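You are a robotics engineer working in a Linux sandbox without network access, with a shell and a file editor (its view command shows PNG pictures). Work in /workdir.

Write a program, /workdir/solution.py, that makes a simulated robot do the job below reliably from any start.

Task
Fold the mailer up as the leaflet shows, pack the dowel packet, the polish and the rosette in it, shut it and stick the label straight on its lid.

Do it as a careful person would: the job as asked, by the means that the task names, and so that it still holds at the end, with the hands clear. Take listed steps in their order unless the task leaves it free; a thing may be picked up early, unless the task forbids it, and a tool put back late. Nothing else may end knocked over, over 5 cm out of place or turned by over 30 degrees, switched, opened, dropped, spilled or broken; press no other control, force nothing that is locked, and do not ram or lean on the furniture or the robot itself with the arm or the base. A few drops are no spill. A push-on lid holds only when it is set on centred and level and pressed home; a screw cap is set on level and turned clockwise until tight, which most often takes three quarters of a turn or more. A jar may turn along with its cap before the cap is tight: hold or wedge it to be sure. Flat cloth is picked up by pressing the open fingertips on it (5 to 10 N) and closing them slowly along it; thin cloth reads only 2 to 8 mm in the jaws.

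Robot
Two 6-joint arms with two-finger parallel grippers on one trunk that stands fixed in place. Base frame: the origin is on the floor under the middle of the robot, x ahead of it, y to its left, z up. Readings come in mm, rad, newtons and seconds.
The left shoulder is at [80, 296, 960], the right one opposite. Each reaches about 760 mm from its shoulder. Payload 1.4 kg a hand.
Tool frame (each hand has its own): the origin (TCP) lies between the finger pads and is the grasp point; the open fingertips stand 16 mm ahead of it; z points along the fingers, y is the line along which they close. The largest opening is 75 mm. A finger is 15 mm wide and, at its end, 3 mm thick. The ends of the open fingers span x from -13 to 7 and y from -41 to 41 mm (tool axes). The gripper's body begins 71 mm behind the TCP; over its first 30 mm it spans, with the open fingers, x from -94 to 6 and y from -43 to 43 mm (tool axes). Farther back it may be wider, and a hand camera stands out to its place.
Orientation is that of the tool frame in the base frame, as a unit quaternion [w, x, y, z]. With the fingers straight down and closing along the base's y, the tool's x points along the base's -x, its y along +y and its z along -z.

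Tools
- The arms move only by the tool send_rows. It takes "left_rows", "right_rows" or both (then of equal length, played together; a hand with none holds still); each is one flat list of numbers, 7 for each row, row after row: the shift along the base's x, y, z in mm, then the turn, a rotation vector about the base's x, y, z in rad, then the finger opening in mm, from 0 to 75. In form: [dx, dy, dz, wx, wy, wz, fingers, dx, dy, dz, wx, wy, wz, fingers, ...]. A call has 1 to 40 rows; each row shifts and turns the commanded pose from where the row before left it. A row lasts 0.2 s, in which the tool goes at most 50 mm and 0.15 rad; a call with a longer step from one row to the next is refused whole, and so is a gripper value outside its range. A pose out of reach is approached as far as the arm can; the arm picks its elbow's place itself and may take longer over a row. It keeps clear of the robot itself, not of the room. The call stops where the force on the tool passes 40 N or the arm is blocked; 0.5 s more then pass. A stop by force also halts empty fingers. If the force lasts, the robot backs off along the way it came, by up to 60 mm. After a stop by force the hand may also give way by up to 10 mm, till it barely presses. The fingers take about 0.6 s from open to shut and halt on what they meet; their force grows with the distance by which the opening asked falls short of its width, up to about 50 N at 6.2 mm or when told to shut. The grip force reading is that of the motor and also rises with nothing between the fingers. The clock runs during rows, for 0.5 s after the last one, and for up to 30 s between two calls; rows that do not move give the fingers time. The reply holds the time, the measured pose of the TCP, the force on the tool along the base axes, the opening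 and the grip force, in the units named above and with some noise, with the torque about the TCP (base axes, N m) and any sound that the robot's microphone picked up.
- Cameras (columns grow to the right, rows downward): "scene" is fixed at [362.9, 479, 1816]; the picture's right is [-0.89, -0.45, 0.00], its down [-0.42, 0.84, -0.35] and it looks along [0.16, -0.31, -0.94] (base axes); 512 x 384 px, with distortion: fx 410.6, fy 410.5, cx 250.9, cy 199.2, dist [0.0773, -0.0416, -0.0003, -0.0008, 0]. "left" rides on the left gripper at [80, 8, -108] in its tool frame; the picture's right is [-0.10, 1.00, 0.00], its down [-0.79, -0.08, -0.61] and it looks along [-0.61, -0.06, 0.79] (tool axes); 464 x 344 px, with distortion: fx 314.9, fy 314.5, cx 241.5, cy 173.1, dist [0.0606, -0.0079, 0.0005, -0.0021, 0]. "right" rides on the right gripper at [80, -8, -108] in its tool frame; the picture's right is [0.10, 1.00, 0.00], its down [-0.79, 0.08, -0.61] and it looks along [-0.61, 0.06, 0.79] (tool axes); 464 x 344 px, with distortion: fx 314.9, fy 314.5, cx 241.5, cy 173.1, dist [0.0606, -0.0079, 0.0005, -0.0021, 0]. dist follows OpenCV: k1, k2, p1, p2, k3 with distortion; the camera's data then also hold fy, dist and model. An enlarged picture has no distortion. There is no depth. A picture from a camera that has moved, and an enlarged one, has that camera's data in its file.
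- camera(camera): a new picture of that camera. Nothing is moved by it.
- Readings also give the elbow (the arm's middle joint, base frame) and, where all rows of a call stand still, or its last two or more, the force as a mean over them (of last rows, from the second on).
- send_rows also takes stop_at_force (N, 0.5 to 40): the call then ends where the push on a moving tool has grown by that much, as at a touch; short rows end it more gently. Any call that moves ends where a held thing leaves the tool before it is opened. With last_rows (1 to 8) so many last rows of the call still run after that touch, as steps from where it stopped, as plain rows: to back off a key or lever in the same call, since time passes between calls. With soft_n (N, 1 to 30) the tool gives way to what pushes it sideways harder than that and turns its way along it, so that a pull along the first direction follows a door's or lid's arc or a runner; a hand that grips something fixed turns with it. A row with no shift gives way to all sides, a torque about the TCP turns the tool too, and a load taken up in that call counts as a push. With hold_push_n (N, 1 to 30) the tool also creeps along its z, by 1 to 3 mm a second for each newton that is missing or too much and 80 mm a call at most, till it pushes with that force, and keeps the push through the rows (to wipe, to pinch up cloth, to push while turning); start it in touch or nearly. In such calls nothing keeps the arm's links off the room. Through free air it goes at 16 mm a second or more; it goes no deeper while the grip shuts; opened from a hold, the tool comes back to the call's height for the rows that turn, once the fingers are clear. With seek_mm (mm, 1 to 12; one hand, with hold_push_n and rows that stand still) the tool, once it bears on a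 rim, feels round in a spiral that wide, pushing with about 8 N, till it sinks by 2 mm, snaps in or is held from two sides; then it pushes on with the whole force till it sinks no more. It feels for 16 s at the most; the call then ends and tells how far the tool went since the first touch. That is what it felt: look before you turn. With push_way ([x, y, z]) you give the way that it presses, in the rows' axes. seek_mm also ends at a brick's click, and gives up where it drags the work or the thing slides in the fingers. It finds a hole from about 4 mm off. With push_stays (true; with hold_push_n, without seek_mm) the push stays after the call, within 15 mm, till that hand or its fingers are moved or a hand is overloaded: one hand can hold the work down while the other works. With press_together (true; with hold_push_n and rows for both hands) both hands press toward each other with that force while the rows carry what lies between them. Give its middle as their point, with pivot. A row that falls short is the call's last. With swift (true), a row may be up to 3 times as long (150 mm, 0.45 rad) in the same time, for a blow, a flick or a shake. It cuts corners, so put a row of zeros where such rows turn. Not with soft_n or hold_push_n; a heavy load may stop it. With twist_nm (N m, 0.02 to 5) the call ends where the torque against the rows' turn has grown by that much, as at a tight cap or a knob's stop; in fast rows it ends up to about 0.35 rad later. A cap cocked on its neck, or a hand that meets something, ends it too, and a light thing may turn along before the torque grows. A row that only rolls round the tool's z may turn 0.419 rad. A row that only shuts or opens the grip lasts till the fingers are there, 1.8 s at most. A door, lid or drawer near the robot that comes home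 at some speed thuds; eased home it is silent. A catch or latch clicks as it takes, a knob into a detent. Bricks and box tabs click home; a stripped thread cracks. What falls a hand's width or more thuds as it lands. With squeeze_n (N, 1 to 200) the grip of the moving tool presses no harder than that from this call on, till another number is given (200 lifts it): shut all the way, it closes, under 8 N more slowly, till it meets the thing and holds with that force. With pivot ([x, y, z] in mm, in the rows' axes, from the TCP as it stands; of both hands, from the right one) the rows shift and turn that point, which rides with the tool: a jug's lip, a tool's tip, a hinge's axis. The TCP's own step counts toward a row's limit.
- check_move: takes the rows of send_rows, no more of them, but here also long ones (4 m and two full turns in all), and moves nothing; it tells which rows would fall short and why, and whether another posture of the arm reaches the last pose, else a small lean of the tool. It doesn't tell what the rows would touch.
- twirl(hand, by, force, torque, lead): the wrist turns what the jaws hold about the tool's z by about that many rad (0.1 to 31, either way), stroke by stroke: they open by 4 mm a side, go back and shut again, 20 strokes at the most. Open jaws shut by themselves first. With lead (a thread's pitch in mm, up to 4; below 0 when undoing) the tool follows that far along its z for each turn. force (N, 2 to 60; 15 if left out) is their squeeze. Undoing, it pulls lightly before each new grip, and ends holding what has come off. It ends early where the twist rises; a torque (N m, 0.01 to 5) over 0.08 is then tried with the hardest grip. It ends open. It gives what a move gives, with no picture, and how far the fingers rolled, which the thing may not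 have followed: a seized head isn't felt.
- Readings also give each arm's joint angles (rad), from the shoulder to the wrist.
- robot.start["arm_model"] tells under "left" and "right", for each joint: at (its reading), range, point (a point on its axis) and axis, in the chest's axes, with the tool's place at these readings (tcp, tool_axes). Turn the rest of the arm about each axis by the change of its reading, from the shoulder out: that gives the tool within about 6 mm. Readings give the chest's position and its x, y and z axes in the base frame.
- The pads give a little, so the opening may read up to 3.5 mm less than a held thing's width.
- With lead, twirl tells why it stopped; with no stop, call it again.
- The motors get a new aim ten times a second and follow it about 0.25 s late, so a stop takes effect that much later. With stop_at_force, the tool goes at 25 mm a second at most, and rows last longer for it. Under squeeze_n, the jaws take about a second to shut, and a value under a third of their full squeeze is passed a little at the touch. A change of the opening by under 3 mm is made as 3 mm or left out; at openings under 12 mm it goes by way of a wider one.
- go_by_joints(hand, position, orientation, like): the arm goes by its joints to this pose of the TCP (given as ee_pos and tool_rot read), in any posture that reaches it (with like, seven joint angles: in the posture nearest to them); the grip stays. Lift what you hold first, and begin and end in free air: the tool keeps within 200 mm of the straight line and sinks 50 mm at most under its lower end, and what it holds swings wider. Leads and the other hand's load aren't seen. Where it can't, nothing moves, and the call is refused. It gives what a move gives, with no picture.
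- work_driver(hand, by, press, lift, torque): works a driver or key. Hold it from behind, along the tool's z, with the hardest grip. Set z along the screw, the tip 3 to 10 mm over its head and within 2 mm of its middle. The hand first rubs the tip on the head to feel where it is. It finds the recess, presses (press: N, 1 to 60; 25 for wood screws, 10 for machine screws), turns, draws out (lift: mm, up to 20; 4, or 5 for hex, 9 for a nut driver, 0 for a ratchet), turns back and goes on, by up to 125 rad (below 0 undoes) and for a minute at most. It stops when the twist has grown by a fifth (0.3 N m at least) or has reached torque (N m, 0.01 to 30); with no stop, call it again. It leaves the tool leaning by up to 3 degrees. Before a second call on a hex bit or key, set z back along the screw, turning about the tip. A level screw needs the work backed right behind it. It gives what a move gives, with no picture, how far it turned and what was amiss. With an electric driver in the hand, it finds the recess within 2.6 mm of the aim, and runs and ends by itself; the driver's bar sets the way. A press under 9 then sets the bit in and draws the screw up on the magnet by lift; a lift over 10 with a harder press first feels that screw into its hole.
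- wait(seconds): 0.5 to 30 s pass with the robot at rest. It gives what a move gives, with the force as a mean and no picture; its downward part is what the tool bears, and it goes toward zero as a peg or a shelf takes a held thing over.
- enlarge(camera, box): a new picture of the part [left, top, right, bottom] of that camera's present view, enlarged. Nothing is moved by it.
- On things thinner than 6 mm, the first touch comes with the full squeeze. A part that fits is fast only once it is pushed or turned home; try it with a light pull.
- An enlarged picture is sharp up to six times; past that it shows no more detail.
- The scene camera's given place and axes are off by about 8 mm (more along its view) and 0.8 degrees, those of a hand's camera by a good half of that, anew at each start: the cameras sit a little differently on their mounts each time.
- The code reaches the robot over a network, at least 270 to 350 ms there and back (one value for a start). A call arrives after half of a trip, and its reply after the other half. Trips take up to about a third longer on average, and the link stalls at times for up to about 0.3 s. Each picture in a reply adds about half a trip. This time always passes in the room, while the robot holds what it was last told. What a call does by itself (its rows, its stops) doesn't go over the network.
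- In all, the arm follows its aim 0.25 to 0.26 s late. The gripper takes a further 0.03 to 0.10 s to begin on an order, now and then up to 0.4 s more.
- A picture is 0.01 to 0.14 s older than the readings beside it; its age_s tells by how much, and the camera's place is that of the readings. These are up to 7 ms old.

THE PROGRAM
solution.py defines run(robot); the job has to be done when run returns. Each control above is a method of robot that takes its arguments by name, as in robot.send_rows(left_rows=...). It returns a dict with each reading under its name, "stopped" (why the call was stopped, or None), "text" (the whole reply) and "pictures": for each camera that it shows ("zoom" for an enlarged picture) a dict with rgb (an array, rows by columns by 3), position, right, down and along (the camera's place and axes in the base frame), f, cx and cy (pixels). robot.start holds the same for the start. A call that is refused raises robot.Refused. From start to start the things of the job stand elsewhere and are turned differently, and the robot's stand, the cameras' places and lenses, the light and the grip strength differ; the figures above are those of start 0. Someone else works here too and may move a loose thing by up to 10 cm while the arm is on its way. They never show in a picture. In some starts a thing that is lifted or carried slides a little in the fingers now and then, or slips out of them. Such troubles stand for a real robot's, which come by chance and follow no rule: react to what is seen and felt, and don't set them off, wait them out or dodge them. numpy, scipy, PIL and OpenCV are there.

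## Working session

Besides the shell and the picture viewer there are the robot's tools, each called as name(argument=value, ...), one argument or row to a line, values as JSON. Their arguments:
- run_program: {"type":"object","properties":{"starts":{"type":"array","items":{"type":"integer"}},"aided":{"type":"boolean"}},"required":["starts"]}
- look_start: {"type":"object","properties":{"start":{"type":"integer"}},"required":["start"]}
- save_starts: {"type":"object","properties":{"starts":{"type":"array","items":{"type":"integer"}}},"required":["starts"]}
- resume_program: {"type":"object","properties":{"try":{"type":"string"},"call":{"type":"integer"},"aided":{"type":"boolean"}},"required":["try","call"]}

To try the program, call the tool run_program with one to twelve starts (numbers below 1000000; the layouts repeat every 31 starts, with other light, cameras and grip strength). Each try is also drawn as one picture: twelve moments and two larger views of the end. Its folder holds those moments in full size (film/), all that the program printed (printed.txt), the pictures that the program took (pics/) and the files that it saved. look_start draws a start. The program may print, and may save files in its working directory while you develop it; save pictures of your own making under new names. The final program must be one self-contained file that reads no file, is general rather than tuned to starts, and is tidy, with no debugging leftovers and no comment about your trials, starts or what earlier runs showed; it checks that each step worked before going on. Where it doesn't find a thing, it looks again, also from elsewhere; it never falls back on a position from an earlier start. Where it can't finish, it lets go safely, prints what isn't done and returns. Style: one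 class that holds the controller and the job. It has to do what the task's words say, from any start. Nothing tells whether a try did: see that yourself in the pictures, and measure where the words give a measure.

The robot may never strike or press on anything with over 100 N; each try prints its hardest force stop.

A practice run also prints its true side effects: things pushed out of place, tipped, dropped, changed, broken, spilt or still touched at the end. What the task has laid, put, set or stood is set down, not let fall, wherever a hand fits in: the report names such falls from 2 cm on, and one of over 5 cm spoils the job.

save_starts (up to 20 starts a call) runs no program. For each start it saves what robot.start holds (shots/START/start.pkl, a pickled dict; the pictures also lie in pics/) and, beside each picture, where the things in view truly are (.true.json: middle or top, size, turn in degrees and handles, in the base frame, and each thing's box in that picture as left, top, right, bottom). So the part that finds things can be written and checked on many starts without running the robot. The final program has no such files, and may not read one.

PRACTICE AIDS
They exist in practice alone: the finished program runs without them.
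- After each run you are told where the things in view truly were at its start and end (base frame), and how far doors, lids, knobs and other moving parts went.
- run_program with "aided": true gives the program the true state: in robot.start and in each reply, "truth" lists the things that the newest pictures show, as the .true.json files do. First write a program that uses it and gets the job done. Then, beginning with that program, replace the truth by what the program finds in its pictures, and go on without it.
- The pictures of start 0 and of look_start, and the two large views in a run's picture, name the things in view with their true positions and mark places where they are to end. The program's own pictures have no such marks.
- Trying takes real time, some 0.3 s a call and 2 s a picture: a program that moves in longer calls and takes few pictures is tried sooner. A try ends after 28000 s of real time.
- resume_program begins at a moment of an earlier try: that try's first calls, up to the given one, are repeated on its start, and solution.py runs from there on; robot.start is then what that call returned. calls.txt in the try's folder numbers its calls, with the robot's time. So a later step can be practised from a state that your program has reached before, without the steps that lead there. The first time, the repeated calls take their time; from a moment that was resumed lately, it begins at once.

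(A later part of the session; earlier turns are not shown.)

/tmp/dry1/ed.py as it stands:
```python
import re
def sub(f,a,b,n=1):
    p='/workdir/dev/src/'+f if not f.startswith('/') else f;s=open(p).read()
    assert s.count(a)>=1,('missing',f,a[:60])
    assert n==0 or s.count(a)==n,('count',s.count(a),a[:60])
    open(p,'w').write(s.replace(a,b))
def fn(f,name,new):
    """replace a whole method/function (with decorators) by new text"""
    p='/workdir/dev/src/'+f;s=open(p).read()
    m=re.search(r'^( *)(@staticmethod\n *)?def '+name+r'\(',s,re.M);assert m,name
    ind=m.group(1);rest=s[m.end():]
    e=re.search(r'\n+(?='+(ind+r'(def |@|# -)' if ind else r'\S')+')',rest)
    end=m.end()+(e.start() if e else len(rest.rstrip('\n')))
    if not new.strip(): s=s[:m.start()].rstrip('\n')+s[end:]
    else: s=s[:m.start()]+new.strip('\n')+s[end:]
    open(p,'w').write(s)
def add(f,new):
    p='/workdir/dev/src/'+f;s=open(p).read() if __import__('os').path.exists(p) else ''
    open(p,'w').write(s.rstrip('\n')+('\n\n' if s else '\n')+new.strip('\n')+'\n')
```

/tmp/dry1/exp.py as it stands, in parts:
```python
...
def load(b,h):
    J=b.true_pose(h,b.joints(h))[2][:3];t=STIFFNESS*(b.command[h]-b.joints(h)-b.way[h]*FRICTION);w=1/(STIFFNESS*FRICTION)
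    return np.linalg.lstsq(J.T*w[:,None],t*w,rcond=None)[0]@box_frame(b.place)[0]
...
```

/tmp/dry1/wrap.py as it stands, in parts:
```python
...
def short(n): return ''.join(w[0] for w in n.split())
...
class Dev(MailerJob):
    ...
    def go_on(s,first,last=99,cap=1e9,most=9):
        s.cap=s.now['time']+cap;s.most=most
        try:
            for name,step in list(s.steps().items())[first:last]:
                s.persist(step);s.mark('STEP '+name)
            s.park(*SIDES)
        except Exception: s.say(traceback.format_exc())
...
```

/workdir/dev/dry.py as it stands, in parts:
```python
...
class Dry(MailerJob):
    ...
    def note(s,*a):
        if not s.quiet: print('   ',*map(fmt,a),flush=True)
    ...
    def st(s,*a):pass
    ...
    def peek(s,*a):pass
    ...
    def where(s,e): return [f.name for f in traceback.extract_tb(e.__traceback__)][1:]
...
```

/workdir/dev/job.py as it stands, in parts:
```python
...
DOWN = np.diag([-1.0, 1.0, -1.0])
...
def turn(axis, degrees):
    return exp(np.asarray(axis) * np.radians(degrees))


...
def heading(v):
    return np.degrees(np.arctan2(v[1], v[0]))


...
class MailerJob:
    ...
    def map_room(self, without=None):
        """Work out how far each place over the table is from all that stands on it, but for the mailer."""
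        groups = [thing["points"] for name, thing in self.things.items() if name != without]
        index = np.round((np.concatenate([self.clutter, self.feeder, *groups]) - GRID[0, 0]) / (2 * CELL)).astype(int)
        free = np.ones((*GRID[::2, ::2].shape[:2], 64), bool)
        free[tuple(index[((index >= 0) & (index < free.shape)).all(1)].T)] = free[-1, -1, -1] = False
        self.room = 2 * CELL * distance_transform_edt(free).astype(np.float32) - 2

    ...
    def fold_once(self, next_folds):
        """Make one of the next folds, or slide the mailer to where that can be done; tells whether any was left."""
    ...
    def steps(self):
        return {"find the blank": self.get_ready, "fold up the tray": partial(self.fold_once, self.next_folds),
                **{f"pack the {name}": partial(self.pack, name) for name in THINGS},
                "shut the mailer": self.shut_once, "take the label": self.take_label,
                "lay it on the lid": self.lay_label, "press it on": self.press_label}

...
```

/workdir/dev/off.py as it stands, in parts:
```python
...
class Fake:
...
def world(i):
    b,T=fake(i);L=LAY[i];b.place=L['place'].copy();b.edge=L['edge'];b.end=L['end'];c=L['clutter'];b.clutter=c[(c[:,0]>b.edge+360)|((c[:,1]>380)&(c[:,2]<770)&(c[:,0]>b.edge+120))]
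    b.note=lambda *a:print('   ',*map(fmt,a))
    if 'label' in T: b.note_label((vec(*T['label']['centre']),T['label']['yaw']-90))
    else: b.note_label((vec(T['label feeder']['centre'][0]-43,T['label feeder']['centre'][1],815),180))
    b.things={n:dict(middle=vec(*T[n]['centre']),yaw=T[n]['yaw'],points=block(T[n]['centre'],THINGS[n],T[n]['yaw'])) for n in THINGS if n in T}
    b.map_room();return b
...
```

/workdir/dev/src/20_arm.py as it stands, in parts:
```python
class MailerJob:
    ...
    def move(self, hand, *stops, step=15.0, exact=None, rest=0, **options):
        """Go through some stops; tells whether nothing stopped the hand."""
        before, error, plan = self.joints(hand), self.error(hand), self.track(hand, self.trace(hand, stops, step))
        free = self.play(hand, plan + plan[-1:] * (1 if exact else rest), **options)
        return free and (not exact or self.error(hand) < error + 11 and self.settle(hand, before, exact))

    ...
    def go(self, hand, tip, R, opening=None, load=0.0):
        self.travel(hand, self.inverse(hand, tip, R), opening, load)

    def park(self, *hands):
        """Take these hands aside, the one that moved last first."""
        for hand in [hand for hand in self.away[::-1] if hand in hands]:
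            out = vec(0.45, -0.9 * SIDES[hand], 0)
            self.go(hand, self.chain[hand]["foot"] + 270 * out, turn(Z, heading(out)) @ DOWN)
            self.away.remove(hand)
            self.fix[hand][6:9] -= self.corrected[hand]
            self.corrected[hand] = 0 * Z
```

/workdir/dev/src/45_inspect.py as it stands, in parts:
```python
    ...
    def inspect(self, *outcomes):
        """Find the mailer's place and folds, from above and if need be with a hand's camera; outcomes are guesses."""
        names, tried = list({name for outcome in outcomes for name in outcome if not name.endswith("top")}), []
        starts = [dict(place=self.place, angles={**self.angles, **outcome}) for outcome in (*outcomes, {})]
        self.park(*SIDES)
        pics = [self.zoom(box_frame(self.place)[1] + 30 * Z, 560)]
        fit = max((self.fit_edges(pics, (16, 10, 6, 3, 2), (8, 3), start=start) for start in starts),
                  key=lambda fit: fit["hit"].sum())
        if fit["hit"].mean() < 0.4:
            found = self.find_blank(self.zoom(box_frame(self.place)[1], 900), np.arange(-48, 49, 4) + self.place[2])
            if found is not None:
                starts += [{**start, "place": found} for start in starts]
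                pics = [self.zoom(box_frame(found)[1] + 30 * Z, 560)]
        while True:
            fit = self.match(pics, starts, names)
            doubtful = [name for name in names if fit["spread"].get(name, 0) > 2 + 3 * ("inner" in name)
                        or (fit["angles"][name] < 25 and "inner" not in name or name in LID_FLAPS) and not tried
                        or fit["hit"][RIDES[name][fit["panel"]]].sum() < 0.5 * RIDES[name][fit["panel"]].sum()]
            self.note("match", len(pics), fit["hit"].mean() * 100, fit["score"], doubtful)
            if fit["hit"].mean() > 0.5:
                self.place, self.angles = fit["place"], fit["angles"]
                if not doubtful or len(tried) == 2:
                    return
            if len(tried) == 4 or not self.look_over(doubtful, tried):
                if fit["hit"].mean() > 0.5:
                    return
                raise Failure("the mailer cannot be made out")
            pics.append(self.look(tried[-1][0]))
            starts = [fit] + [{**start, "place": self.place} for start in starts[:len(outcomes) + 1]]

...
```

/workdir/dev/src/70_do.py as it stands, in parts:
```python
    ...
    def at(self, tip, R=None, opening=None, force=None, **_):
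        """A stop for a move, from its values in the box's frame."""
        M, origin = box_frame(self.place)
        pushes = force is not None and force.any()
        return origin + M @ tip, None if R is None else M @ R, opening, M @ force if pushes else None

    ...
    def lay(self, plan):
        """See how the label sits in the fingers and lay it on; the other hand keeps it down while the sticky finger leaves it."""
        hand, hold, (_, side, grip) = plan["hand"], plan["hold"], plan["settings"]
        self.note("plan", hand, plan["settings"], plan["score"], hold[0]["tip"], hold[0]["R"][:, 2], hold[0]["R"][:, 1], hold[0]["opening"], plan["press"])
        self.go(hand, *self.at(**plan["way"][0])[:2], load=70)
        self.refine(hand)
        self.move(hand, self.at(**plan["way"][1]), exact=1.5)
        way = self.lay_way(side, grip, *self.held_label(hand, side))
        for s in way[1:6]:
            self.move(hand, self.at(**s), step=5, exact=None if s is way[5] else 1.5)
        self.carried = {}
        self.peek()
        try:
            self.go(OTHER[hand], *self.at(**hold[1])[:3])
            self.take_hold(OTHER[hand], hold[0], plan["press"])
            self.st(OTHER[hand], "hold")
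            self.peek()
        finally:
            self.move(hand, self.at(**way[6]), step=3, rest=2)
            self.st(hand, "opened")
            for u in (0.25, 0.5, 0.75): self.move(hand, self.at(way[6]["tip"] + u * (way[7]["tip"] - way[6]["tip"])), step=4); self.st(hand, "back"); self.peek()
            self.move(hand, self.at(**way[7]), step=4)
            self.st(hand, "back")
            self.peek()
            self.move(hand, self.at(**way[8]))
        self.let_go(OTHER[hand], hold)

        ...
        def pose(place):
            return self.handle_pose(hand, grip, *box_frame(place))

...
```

View /workdir/pics/a.png

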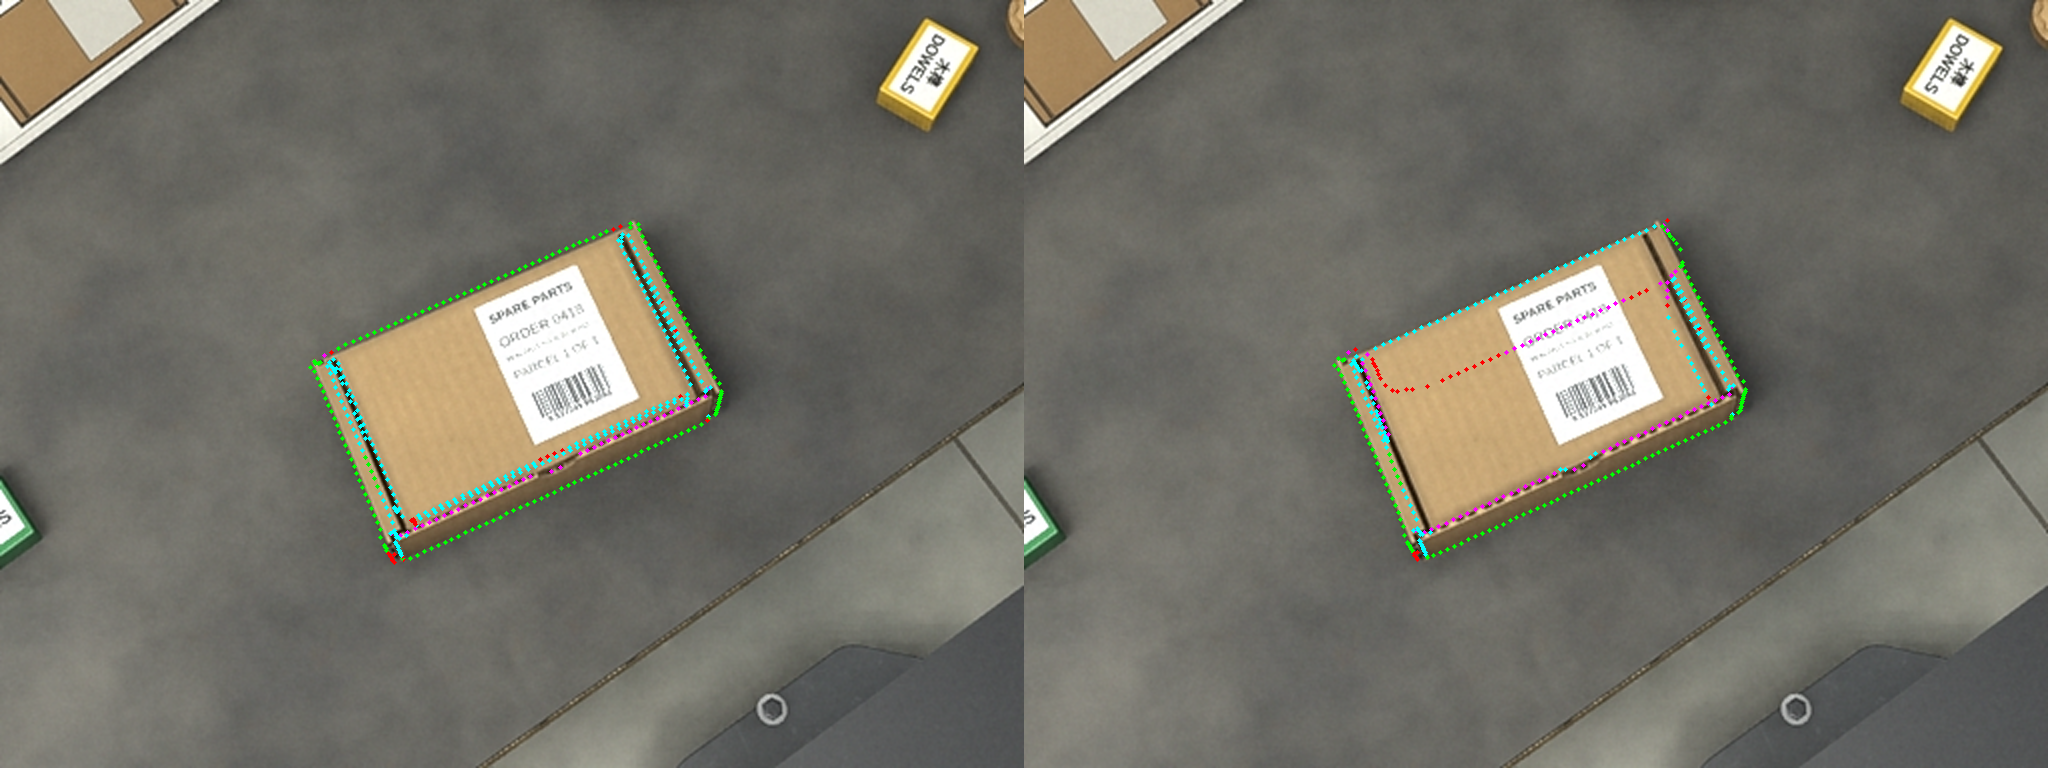

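```bash
cd /workdir/dev; cat > /tmp/e1.py <<'EOF'
from ed import *
sub('45_inspect.py','''            self.note("match", len(pics)''','''            doubtful += [name for name, angle in starts[-1]["angles"].items()
                         if not tried and name not in names and "top" not in name and abs(fit["angles"][name] - angle) > 20]
            self.note("match", len(pics)''')
sub('70_do.py','''            for u in (0.25, 0.5, 0.75): self.move(hand, self.at(way[6]["tip"] + u * (way[7]["tip"] - way[6]["tip"])), step=4); self.st(hand, "back"); self.peek()
''','')
sub('20_arm.py','''            self.go(hand, self.chain[hand]["foot"] + 270 * out, turn(Z, heading(out)) @ DOWN)
''','''            aside = self.chain[hand]["foot"] + 270 * out, turn(Z, heading(out)) @ DOWN
            try:
                self.go(hand, *aside)
            except Failure:
                tip, R = self.pose(hand)
                self.move(hand, (tip + 35 * (Z - R[:, 2]),), step=8)
                self.go(hand, *aside)
''')
EOF
./r.sh /tmp/e1.py; sh build.sh; cat dry.py | cut -c1-250; cat bgdry.sh r.sh; free -m; df -h /workdir /tmp | cat; du -sh /workdir/runs
```

```text
"""kinematic dry run"""
from off import *
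class Dry(MailerJob):
    def __init__(s,b,quiet=True):
        s.__dict__.update(b.__dict__);s.__dict__.pop('note',0);s.quiet=quiet;s.rows=0;s.legs=0;s.w={h:0. for h in SIDES};s.lines=[]
    def note(s,*a):
        if not s.quiet: print('   ',*map(fmt,a),flush=True)
    say=note
    def mark(s,a=''):s.marked=a
    def st(s,*a):pass
    def watch(s):pass
    def closeup(s,*a):pass
    def peek(s,*a):pass
    def joints(s,h): return s.aim[h] if h in s.aim else super().joints(h)
    def links(s,h): return s.joints(h)
    def width(s,h): return 13.4 if 16<s.grip[h]<19 else max(s.grip[h],2.)
    def play(s,h,p,**k):
        s.grip[h]=p[-1][1];s.command[h]=p[-1][0];s.rows+=len(p)+5
        return True
    def learn_friction(s,*a):pass
    def look(s,*a):return dict(at=1e3*Z)
    def zoom(s,*a):pass
    def refine(s,*a):pass
    def locate(s,*a):return True
    def look_round(s):pass
    def check_unmoved(s):pass
    def search(s,h,find,near):
        return MailerJob.search(s,h,lambda p:1,near) and s.label
    def find_things(s,p):return {k:{"match":1,**v} for k,v in s.things.items()}
    def find_label(s,*a):return None
    def held_label(s,*a):return ()
    def label_on_lid(s):s.check();return LABEL_SPOT,0
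    def where(s,e): return [f.name for f in traceback.extract_tb(e.__traceback__)][1:]
    def wedged(s,h,p,f):return p,f["tuck"]
    def holding(s,*a):return s.grip['right']<1
    truth={}
    def check(s,*a):
        s.park(*SIDES);s.angles={**s.angles,**(a[0] if a else {})}
    def slide(s,*a): s.legs+=1;super().slide(*a)
    def carry_out(s,plan,action):
        s.lines.append(f"{plan['hand'][0]} {plan['score']:.0f}");super().carry_out(plan,action)
def whole(b,first=1,last=99):
    t=time.time()
    try:
        for name,step in list(b.steps().items())[first:last]:
            more=True
            while more:
                legs=b.legs;n=len(b.lines);b.marked=''
                more=step()
                if len(b.lines)>n: print(f'  {short(b.marked)}:{b.lines[-1]}',end='',flush=True)
                elif b.tries['slide']: print(f' @{b.legs-legs}{b.place.round().astype(int).tolist()}',end='',flush=True)
                if b.tries['slide']>3: raise Failure('slides')
            print(f' <{short(name)}>',end='',flush=True)
    except Failure as e: print(' FAIL',e,traceback.format_exc() if not b.quiet else b.where(e),end='')
    print(f'  | {b.rows*.2:.0f}s cpu {time.time()-t:.0f}')
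if __name__=='__main__':
    for a in sys.argv[1:]:
        print(a,end=' ')
        if ':' in a: r,n=a.split(':');whole(Dry(loadstate(r,int(n)),quiet=False))
        else: whole(Dry(world(int(a))))
#!/bin/sh
# background dry run on a copy
rm -rf /tmp/dry1; mkdir /tmp/dry1; cp /workdir/dev/*.py /tmp/dry1; cd /tmp/dry1
OMP_NUM_THREADS=1 OPENBLAS_NUM_THREADS=1 nohup nice -n 15 python3 dry.py "$@" > /tmp/dry1/out.txt 2>&1 &
#!/bin/sh
cd /workdir/dev; PYTHONPATH=$PYTHONPATH:/workdir/dev exec python3 "$@"
               total        used        free      shared  buff/cache   available
Mem:            3984         347        3528          13         337        3637
Swap:              0           0           0
Filesystem      Size  Used Avail Use% Mounted on
/dev/vda        252G  3.3G   78G   4% /
/dev/vda        252G  3.3G   78G   4% /
1.7G	/workdir/runs
```

```bash
cd /workdir/dev; python3 - <<'EOF'
s=open('dry.py').read()
s=s.replace("""    except Failure as e: print(' FAIL',e,traceback.format_exc() if not b.quiet else b.where(e),end='')
""","""    except Failure as e:
        print(' FAIL',e,traceback.format_exc() if not b.quiet else b.where(e),end='');dump(b,'fail')
""").replace("""            print(f' <{short(name)}>',end='',flush=True)
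""","""            print(f' <{short(name)}>',end='',flush=True);dump(b,short(name))
""").replace("def whole(","""def dump(b,tag):
    if getattr(b,'tag',None) is not None:
        os.makedirs('/workdir/dev/drystates',exist_ok=True);pickle.dump({k:v for k,v in b.__dict__.items() if k not in('robot','f','room','note')},open(f'/workdir/dev/drystates/{b.tag}_{tag}.pkl','wb'))
def drystate(name,quiet=False):
    s=Dry.__new__(Dry);s.__dict__.update(pickle.load(open(f'/workdir/dev/drystates/{name}.pkl','rb')));s.map_room();s.quiet=quiet;s.tag=None;return s
def whole(""").replace("else: whole(Dry(world(int(a))))","else: b=Dry(world(int(a)));b.tag=a;whole(b)")
open('dry.py','w').write(s)
EOF
cat > ../solution.py <<'EOF'
import os
os.environ['OMP_NUM_THREADS']=os.environ['OPENBLAS_NUM_THREADS']='1'
import sys; sys.path.insert(0,'/workdir/dev')
from wrap import *
def run(robot):
    cv2.setNumThreads(1)
    b=Dev(robot)
    b.go_on(0,cap=1300,most=4)
EOF
cd /workdir/dev; timeout 100 /usr/bin/time -v ./r.sh dry.py 0 2>&1 | grep -v "^\s[A-LN-Z]" | cut -c1-300 | tail -8
```

```text
timeout: failed to run command ‘/usr/bin/time’: No such file or directory
```

```bash
cd /workdir/dev; cat > /tmp/t1.py <<'EOF'
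import resource
from dry import *
os.chdir('/tmp')
d=Dev(Fake(0));print(d.steps().keys())
b=Dry(world(0));b.tag='0';t=time.time()
for i in range(3): b.fold_once(b.next_folds);print(b.lines,b.place,time.time()-t)
print(resource.getrusage(0).ru_maxrss/1e3)
EOF
./r.sh /tmp/t1.py; sh bgdry.sh 4 7 12 16 17 18 19 20 21 22 23 24 25 26 27 28 29 30 0 1 2 3 5 6 8 9 10 11 13 14 15
```

```text
dict_keys(['find the blank', 'fold up the tray', 'pack the dowel packet', 'pack the polish', 'pack the rosette', 'shut the mailer', 'take the label', 'lay it on the lid', 'press it on'])
[] [516.50384884 226.72673722   8.40200417] 24.448151111602783
['l -10'] [516.50384884 226.72673722   8.40200417] 26.27739191055298
['l -10', 'r 11'] [516.50384884 226.72673722   8.40200417] 28.175193309783936
290.772
```

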